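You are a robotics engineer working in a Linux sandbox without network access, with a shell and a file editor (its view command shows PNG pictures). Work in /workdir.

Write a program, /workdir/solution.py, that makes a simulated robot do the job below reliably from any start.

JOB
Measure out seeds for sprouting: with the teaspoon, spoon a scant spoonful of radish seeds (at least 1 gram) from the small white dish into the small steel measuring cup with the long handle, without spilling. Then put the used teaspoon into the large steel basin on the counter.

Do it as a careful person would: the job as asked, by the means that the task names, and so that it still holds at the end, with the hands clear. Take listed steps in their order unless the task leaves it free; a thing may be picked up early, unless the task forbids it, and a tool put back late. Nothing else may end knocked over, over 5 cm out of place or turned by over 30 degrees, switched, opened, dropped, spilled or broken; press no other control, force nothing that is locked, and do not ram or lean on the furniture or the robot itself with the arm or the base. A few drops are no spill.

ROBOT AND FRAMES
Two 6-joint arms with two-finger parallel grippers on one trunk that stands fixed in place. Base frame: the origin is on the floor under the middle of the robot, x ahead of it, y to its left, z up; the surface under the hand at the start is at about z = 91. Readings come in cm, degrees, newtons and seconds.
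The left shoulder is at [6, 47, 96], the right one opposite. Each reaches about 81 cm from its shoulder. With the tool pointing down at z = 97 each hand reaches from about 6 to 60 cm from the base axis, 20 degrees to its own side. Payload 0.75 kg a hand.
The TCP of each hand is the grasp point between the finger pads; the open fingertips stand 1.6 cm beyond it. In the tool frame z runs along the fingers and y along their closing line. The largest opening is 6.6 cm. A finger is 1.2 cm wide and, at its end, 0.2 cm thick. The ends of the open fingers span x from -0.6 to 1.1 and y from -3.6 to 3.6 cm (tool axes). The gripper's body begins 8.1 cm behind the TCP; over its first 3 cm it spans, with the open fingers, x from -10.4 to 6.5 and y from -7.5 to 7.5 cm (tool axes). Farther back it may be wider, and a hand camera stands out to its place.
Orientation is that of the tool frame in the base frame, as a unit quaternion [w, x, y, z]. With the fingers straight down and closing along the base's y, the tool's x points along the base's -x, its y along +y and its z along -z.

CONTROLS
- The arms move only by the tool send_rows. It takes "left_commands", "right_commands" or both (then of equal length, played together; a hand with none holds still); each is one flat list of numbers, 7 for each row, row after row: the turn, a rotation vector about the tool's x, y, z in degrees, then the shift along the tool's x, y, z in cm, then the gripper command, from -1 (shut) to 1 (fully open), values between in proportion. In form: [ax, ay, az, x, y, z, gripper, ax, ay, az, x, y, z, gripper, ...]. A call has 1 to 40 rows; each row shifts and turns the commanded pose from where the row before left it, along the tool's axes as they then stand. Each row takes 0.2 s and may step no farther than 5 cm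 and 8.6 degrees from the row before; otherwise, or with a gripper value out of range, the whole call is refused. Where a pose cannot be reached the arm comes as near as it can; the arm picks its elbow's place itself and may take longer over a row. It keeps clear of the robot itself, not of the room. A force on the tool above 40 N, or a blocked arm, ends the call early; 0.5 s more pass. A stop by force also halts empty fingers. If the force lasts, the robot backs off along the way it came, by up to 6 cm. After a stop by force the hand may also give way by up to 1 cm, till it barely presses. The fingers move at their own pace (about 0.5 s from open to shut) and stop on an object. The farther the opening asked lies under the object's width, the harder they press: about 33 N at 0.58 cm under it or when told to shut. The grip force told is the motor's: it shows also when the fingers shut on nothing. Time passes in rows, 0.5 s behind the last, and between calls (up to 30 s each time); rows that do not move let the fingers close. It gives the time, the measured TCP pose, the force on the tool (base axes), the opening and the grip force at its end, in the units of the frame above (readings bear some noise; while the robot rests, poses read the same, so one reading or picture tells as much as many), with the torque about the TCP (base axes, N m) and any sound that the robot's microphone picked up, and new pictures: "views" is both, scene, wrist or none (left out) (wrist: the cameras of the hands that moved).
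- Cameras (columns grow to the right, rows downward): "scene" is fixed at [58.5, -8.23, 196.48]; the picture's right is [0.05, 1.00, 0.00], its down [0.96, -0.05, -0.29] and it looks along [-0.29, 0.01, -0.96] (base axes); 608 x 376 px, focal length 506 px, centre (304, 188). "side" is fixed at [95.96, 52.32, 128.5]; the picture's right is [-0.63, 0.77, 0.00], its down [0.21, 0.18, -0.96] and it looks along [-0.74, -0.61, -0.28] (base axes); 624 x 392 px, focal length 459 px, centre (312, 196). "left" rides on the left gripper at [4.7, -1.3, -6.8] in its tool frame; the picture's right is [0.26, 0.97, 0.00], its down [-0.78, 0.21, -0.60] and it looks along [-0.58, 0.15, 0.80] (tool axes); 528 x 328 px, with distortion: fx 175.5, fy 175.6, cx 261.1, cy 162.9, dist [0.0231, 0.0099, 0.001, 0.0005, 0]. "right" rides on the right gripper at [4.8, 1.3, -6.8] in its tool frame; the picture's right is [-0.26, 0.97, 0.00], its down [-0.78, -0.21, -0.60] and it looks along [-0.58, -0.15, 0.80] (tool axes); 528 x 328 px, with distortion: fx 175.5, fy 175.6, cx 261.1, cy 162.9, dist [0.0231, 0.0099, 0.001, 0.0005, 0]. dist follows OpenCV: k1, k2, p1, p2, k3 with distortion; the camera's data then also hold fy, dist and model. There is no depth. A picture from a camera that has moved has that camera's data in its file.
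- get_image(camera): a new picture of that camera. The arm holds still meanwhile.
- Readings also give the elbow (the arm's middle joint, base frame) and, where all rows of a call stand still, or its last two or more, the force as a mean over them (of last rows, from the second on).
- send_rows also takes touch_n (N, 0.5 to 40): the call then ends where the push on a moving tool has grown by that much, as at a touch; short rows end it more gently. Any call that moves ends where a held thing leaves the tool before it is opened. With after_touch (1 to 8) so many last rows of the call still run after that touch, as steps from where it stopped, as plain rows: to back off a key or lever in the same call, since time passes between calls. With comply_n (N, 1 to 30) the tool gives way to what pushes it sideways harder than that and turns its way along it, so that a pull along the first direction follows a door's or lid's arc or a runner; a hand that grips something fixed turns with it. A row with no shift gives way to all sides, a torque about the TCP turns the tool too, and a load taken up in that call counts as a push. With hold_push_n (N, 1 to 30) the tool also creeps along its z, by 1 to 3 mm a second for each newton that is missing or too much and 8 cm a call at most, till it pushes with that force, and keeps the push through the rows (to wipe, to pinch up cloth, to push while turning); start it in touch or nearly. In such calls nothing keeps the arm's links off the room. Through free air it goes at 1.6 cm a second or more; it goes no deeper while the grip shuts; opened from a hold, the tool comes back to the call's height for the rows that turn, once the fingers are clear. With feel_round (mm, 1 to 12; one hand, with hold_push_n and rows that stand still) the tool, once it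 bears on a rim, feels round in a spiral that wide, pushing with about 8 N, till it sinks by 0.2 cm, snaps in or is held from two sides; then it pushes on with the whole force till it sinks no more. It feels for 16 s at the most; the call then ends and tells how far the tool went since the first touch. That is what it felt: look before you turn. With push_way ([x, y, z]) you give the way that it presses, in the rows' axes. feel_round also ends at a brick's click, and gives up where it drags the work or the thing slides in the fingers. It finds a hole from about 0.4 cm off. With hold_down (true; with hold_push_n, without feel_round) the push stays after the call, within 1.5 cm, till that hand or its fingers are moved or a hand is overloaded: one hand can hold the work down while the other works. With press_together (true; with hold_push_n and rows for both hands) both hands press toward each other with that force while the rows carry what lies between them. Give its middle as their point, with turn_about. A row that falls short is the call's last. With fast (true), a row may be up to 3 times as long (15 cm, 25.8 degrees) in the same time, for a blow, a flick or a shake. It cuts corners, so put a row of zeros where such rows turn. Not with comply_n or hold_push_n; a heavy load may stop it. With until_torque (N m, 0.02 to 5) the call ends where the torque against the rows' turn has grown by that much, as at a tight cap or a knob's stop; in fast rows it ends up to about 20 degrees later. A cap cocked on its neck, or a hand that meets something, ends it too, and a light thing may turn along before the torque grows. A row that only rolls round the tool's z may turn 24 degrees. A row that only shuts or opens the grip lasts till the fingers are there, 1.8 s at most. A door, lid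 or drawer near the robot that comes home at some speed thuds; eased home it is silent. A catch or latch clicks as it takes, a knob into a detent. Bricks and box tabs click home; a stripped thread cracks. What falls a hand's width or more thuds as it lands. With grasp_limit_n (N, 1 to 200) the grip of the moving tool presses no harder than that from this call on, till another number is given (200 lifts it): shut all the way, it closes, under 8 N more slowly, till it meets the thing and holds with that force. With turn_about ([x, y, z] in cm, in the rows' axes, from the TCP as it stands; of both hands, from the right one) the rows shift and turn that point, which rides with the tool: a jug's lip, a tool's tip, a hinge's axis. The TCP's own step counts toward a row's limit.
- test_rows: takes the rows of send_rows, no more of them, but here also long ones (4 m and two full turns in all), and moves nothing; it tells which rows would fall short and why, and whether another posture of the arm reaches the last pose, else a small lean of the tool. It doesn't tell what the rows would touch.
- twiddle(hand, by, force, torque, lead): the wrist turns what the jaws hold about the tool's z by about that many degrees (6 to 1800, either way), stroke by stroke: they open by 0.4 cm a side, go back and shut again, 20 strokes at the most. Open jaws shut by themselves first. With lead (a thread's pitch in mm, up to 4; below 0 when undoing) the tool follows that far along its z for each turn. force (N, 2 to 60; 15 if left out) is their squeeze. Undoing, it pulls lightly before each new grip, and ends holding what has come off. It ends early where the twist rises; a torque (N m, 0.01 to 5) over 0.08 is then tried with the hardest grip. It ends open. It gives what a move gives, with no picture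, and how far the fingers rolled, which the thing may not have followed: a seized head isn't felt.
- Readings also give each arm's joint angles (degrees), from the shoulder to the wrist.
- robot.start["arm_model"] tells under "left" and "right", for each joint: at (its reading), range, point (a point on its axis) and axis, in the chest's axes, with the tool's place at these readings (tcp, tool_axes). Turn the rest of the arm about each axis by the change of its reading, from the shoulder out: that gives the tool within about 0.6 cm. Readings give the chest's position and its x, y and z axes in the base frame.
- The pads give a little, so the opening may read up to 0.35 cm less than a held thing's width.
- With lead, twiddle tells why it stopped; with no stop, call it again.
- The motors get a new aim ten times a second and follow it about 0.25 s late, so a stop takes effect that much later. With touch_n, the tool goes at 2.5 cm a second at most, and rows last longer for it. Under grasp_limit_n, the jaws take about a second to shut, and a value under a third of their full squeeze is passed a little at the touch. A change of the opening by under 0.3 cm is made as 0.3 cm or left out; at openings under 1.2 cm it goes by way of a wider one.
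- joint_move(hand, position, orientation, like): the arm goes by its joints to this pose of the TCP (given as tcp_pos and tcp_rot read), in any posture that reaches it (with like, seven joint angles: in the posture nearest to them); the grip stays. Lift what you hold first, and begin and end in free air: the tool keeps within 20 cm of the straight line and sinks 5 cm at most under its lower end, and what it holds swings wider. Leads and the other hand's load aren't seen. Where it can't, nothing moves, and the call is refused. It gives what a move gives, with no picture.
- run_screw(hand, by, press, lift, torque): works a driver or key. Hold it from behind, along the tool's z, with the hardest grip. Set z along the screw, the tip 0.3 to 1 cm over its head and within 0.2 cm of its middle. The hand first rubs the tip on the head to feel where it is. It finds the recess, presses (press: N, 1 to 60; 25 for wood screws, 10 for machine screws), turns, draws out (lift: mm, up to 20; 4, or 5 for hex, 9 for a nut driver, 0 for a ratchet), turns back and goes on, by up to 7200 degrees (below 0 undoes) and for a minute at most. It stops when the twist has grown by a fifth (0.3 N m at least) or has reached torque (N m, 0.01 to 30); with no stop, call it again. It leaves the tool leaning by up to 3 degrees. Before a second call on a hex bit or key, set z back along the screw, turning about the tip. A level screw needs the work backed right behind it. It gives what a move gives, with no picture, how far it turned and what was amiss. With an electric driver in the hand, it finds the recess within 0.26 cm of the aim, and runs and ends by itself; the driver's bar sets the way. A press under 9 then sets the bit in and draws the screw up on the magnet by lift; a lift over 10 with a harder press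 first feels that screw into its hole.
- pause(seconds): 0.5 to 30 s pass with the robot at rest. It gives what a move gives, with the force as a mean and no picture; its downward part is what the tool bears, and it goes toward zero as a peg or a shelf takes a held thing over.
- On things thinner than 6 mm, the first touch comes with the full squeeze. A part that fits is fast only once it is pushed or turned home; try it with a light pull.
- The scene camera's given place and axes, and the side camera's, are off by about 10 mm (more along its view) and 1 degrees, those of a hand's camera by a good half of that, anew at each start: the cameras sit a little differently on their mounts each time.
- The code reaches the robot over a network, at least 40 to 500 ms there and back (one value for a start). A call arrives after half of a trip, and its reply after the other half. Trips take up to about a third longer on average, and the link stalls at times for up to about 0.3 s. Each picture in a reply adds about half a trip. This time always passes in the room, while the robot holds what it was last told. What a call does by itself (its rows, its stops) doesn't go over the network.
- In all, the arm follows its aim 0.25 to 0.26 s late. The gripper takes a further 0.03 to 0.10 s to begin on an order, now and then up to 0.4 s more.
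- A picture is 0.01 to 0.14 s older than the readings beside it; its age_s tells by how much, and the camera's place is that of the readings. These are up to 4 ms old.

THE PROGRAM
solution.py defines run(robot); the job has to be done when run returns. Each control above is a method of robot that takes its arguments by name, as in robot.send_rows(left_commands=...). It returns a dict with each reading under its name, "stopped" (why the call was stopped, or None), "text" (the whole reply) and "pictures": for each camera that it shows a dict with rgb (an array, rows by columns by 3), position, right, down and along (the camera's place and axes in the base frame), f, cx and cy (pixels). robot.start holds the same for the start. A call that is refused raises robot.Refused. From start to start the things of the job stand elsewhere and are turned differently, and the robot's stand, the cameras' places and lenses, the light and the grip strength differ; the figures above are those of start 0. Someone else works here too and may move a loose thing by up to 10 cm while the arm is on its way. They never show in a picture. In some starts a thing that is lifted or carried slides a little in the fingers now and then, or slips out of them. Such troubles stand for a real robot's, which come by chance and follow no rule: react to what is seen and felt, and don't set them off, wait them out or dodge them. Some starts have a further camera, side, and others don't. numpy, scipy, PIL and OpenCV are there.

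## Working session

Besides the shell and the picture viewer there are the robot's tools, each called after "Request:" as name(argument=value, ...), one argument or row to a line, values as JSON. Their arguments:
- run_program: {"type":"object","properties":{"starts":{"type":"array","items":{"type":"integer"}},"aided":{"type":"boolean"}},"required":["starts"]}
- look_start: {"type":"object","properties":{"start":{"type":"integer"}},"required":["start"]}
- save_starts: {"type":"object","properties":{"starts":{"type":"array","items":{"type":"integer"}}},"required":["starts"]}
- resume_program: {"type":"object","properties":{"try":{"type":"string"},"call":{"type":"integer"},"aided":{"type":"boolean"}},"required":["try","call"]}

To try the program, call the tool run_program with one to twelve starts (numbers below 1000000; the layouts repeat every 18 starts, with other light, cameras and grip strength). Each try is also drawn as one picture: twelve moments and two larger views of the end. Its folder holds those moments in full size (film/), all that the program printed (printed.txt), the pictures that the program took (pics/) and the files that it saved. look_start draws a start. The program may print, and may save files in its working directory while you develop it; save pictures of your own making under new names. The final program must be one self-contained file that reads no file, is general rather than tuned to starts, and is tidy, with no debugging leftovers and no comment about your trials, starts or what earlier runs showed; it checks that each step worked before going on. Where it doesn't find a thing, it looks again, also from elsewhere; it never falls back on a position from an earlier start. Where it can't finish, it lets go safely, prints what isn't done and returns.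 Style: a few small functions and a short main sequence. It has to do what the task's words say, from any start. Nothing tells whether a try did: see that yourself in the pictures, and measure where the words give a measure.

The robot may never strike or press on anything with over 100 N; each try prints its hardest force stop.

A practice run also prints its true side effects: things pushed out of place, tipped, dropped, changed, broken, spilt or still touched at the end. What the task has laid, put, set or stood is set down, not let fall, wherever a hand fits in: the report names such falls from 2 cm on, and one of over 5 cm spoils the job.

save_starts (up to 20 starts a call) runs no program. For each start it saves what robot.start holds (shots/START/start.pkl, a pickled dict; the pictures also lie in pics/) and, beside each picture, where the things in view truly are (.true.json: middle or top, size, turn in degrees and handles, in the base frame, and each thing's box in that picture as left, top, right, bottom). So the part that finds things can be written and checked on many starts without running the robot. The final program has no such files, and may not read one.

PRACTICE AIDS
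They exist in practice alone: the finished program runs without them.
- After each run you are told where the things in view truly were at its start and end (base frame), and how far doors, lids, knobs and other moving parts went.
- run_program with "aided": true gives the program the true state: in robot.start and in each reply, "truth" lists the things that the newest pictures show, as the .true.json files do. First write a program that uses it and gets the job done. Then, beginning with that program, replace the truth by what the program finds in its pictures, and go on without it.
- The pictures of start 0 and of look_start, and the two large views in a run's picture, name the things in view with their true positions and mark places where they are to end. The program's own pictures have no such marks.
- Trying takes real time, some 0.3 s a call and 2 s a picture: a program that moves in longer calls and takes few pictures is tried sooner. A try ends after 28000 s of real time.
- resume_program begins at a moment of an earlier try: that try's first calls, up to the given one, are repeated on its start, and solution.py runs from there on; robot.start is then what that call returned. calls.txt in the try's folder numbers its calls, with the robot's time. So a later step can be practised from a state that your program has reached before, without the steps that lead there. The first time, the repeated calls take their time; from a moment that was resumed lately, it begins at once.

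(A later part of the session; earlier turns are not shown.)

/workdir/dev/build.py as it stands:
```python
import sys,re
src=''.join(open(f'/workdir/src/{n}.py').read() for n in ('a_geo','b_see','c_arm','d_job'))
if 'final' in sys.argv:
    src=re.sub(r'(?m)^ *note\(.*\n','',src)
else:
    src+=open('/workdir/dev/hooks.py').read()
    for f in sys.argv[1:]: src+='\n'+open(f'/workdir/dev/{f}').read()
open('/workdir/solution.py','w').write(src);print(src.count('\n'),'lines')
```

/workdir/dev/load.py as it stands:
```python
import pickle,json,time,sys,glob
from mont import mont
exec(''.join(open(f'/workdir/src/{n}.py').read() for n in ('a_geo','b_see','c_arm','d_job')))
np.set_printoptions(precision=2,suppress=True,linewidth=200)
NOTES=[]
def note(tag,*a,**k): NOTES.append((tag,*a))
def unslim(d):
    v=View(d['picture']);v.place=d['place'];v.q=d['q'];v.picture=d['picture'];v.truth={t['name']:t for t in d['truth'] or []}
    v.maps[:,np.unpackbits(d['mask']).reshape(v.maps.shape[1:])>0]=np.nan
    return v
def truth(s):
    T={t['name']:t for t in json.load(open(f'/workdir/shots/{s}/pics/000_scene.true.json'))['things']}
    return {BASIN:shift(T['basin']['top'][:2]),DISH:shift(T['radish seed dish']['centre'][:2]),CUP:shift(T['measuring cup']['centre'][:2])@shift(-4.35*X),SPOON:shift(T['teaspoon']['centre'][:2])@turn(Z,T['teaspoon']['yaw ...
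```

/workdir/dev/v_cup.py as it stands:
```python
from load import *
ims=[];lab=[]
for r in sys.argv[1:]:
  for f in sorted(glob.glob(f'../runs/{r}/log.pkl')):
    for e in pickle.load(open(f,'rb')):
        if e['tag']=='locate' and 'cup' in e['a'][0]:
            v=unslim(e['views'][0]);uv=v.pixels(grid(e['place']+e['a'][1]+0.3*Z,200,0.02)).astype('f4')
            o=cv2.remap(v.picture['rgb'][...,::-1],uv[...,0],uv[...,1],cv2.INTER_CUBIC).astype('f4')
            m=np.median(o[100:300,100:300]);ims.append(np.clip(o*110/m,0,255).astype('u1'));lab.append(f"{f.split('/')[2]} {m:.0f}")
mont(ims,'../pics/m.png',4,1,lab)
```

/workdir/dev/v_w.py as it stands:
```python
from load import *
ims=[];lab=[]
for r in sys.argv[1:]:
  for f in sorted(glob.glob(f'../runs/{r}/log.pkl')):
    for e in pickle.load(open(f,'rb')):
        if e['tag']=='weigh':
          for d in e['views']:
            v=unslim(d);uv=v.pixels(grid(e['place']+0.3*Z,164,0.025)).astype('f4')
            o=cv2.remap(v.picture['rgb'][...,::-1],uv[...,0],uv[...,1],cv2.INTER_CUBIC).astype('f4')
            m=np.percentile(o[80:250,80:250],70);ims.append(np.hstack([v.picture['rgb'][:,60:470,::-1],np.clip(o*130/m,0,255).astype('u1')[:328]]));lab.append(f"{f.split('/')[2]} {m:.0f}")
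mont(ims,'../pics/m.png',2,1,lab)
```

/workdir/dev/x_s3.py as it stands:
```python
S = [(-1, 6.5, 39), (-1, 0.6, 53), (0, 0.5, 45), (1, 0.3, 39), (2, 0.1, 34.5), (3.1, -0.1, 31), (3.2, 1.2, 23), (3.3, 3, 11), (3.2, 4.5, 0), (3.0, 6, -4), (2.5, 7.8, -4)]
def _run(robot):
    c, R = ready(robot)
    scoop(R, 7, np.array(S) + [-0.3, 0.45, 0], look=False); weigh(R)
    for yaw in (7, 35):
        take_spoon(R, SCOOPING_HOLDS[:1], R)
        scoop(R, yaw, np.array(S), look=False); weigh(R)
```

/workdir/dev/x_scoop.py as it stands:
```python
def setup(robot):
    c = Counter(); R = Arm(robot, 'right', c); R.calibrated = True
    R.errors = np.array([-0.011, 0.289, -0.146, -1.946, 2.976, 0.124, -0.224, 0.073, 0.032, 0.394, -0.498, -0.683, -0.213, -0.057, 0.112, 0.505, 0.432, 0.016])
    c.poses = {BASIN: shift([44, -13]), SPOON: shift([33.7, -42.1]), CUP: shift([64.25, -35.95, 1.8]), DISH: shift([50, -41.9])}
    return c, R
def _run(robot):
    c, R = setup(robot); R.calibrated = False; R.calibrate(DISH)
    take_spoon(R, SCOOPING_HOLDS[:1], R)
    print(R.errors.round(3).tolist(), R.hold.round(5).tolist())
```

Request:
resume_program(
  try="020_start1",
  call=188,
  aided=true,
)

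```text
start 1: the program ran to its end; ended at 444 s after 36 calls; force stops 0; side effects: radish dish was pushed out of place; measuring cup was pushed out of place; teaspoon is still touched; picture: runs/028_start1/film.png
truly, at the start (base frame, cm): teaspoon middle [26.5, 8.9, 91.7], turned -79.0 degrees; radish seed dish middle [45.4, 9.6, 93.3], turned 13.0 degrees; measuring cup middle [52.2, 33.0, 93.6], turned 0.0 degrees; basin top [44.0, -13.0, 91.4], turned -90.0 degrees; kitchen scale tare button middle [56.8, -42.1, 92.9], slid to -0.0 (shut 0.0, open 0.2); steel basin middle [44.0, -13.0, 95.4], turned -90.0 degrees; kitchen scale middle [65.0, -36.0, 91.9], turned -86.0 degrees
truly, at the end (base frame, cm): teaspoon middle [33.2, -42.1, 95.2], turned 1.0 degrees; radish seed dish middle [50.2, -41.8, 93.3], turned -4.0 degrees; measuring cup middle [68.7, -36.1, 95.4], turned -2.0 degrees; basin top [44.0, -13.0, 91.4], turned -90.0 degrees; steel basin middle [44.0, -13.0, 95.4], turned -90.0 degrees; kitchen scale middle [65.1, -36.0, 91.9], turned -86.0 degrees; rag middle [66.8, 38.2, 91.5], its own corners [[52.5, 45.9, 91.1], [62.4, 24.5, 91.1], [77.5, 28.9, 92.4], [58.6, 43.1, 91.4]], 61% lying open
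truly, parts that move: kitchen scale tare button slides from 0 (shut) to 2 (open) mm: -0 at the start, -0 to -0 on the way, -0 at the end; seed cupboard drawer slides from 0 (shut) to 475 (open) mm: 0 at the start, 0 to 0 on the way, 0 at the end; dial turns from 0 (shut) to 355 (open) degrees: 0 at the start, 0 to 0 on the way, 0 at the end; soap dispenser pump slides from 0 (shut) to 13 (open) mm: -0 at the start, -0 to -0 on the way, -0 at the end
^^^^^^^^^^^^^^^^^
  File "solution.py", line 119, in easiest
    for option in options:
                  ^^^^^^^
  File "solution.py", line 567, in free_spots
    for x, y, yaw in product(counter.front + np.arange(4, 22, 2), range(-14, 24, 2), range(-180, 180, 15)):
                             ~~~~~~~~~~~~~~^~~~~~~~~~~~~~~~~~~~~
TypeError: unsupported operand type(s) for +: 'NoneType' and 'int'
```

```bash
cd /workdir && sed -i 's/\[0.3, -0.45, 0\]/[-0.3, 0.45, 0]/; s/for yaw in (60, -45)/for yaw in (7, 35)/' dev/x_s3.py && python3 dev/build.py x_setup.py x_scoop.py x_s2.py x_s3.py
```

```text
830 lines
```

Request:
resume_program(
  try="020_start1",
  call=188,
  aided=true,
)

```text
start 1: the program ran to its end; ended at 443 s after 35 calls; force stops 0; side effects: radish dish was pushed out of place; measuring cup was pushed out of place; teaspoon is still touched; picture: runs/029_start1/film.png
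truly, at the start (base frame, cm): teaspoon middle [26.5, 8.9, 91.7], turned -79.0 degrees; radish seed dish middle [45.4, 9.6, 93.3], turned 13.0 degrees; measuring cup middle [52.2, 33.0, 93.6], turned 0.0 degrees; basin top [44.0, -13.0, 91.4], turned -90.0 degrees; kitchen scale tare button middle [56.8, -42.1, 92.9], slid to -0.0 (shut 0.0, open 0.2); steel basin middle [44.0, -13.0, 95.4], turned -90.0 degrees; kitchen scale middle [65.0, -36.0, 91.9], turned -86.0 degrees
truly, at the end (base frame, cm): teaspoon middle [33.2, -41.9, 95.0], turned 0.0 degrees; radish seed dish middle [50.0, -41.9, 93.3], turned -2.0 degrees; measuring cup middle [68.6, -36.1, 95.4], turned -2.0 degrees; basin top [44.0, -13.0, 91.4], turned -90.0 degrees; steel basin middle [44.0, -13.0, 95.4], turned -90.0 degrees; kitchen scale middle [65.0, -36.0, 91.9], turned -86.0 degrees; rag middle [66.8, 38.2, 91.5], its own corners [[52.5, 45.9, 91.1], [62.4, 24.5, 91.1], [77.5, 28.9, 92.4], [58.6, 43.1, 91.4]], 61% lying open
truly, parts that move: kitchen scale tare button slides from 0 (shut) to 2 (open) mm: -0 at the start, -0 to -0 on the way, -0 at the end; seed cupboard drawer slides from 0 (shut) to 475 (open) mm: 0 at the start, 0 to 0 on the way, 0 at the end; dial turns from 0 (shut) to 355 (open) degrees: 0 at the start, 0 to 0 on the way, 0 at the end; soap dispenser pump slides from 0 (shut) to 13 (open) mm: -0 at the start, -0 to -0 on the way, -0 at the end
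^^^^^^^^^^^^^^^^^
  File "solution.py", line 119, in easiest
    for option in options:
                  ^^^^^^^
  File "solution.py", line 567, in free_spots
    for x, y, yaw in product(counter.front + np.arange(4, 22, 2), range(-14, 24, 2), range(-180, 180, 15)):
                             ~~~~~~~~~~~~~~^~~~~~~~~~~~~~~~~~~~~
TypeError: unsupported operand type(s) for +: 'NoneType' and 'int'
```

```bash
cd /workdir && grep -h -E '^end|grasped|down|Trouble' runs/028_start1/notes.txt runs/029_start1/notes.txt; cd dev && python3 v_w.py '028*' '029*'
```

```text
end true tip z 6.65 tilt 6 est tip [2.61 0.69 7.63] 4.4 [50.2, -41.8, 93.3]
4 404.1 down 0.8 [ 0.06  0.06 -0.05] TRUE [33.2, -42.0, 91.7] 1.0 0 EST [ 33.06 -41.95  91.65] 0 0 F0
10 442.0 grasped 0.7 [-0.13 -0.01  0.15] [-0.03  0.47  0.  ] F4
    set_down(helper, easiest(free_spots(arm.counter),
end true tip z 7.65 tilt 5 est tip [2.15 0.28 8.56] 4.2 [50.0, -41.9, 93.3]
4 404.6 down 0.8 [ 0.08  0.12 -0.06] TRUE [33.2, -41.9, 91.7] 1.0 0 EST [ 33.08 -41.85  91.63] 1 0 F0
10 441.7 grasped 0.64 [0.08 0.05 0.16] [-0.02  0.25 -0.22] F2
    set_down(helper, easiest(free_spots(arm.counter),
```

View /workdir/pics/m.png

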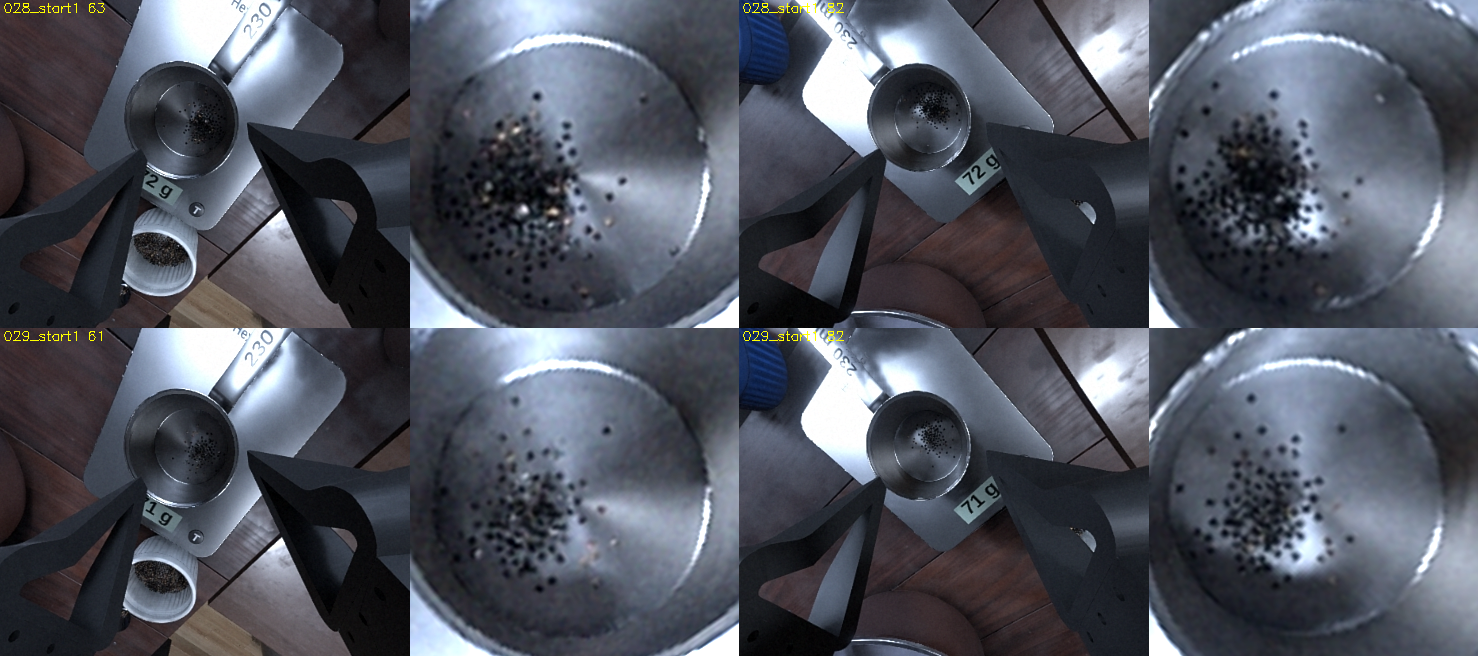

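```bash
cd /workdir && sed -i 's/take_spoon(R, SCOOPING_HOLDS\[:1\], R)/pick_up(R, SCOOPING_HOLDS[0])/; s/for yaw in (7, 35)/for yaw in (7, 45)/' dev/x_s3.py && python3 dev/build.py x_setup.py x_scoop.py x_s2.py x_s3.py
```

```text
830 lines
```

Request:
resume_program(
  try="020_start1",
  call=188,
  aided=true,
)

```text
start 1: the program ran to its end; ended at 598 s after 93 calls; force stops 0; side effects: radish dish was pushed out of place; measuring cup was pushed out of place; picture: runs/030_start1/film.png
truly, at the start (base frame, cm): teaspoon middle [26.5, 8.9, 91.7], turned -79.0 degrees; radish seed dish middle [45.4, 9.6, 93.3], turned 13.0 degrees; measuring cup middle [52.2, 33.0, 93.6], turned 0.0 degrees; basin top [44.0, -13.0, 91.4], turned -90.0 degrees; kitchen scale tare button middle [56.8, -42.1, 92.9], slid to -0.0 (shut 0.0, open 0.2); steel basin middle [44.0, -13.0, 95.4], turned -90.0 degrees; kitchen scale middle [65.0, -36.0, 91.9], turned -86.0 degrees
truly, at the end (base frame, cm): radish seed dish middle [50.0, -41.9, 93.3], turned -2.0 degrees; measuring cup middle [68.6, -36.1, 95.4], turned -2.0 degrees; basin top [44.0, -13.0, 91.4], turned -90.0 degrees; kitchen scale middle [65.0, -36.0, 91.9], turned -86.0 degrees; lentil dish middle [83.0, -27.0, 93.3], turned -90.0 degrees; steel basin middle [44.0, -13.0, 95.4], turned -90.0 degrees; water jug middle [97.0, -40.0, 101.5], turned -70.0 degrees; mesh lid middle [70.0, 5.0, 91.9], turned -90.0 degrees; rag middle [66.8, 38.2, 91.5], its own corners [[52.5, 45.9, 91.1], [62.4, 24.5, 91.1], [77.5, 28.9, 92.4], [58.6, 43.1, 91.4]], 61% lying open
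truly, parts that move: kitchen scale tare button slides from 0 (shut) to 2 (open) mm: -0 at the start, -0 to -0 on the way, -0 at the end; seed cupboard drawer slides from 0 (shut) to 475 (open) mm: 0 at the start, 0 to 0 on the way, 0 at the end; dial turns from 0 (shut) to 355 (open) degrees: 0 at the start, 0 to 0 on the way, 0 at the end; soap dispenser pump slides from 0 (shut) to 13 (open) mm: -0 at the start, -0 to -0 on the way, -0 at the end
```

```bash
cd /workdir && grep -h -E '^end|grasped|down|Trouble' runs/030_start1/notes.txt; cd dev && python3 v_w.py '030*' && cp ../pics/m.png ../pics/m2.png && python3 v_cup.py '012*'
```

```text
end true tip z 7.65 tilt 5 est tip [2.09 0.39 8.6 ] 4.5 [50.0, -41.9, 93.3]
4 404.5 down 0.8 [ 0.05  0.03 -0.05] TRUE [33.2, -42.0, 91.7] 1.0 0 EST [ 33.04 -41.96  91.63] 0 0 F0
10 444.6 grasped 0.8 [-0.01  0.05  0.26] [-0.03  0.52 -0.08] F1
end true tip z 6.94 tilt 8 est tip [2.32 0.17 7.97] 4.2 [50.0, -41.9, 93.3]
15 491.2 down 0.8 [ 0.06 -0.01 -0.02] TRUE [33.2, -42.1, 91.7] 1.0 0 EST [ 33.06 -42.    91.66] 0 0 F0
21 529.7 grasped 0.8 [ 0.05 -0.12  0.26] [-0.33  0.92  0.43] F1
end true tip z 6.84 tilt 8 est tip [1.64 1.72 7.81] 3.9 [50.0, -41.9, 93.3]
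26 577.5 down 0.8 [ 0.06 -0.07  0.01] TRUE [33.3, -42.1, 91.7] 1.0 0 EST [ 33.06 -42.06  91.7 ] 0 0 F0
```

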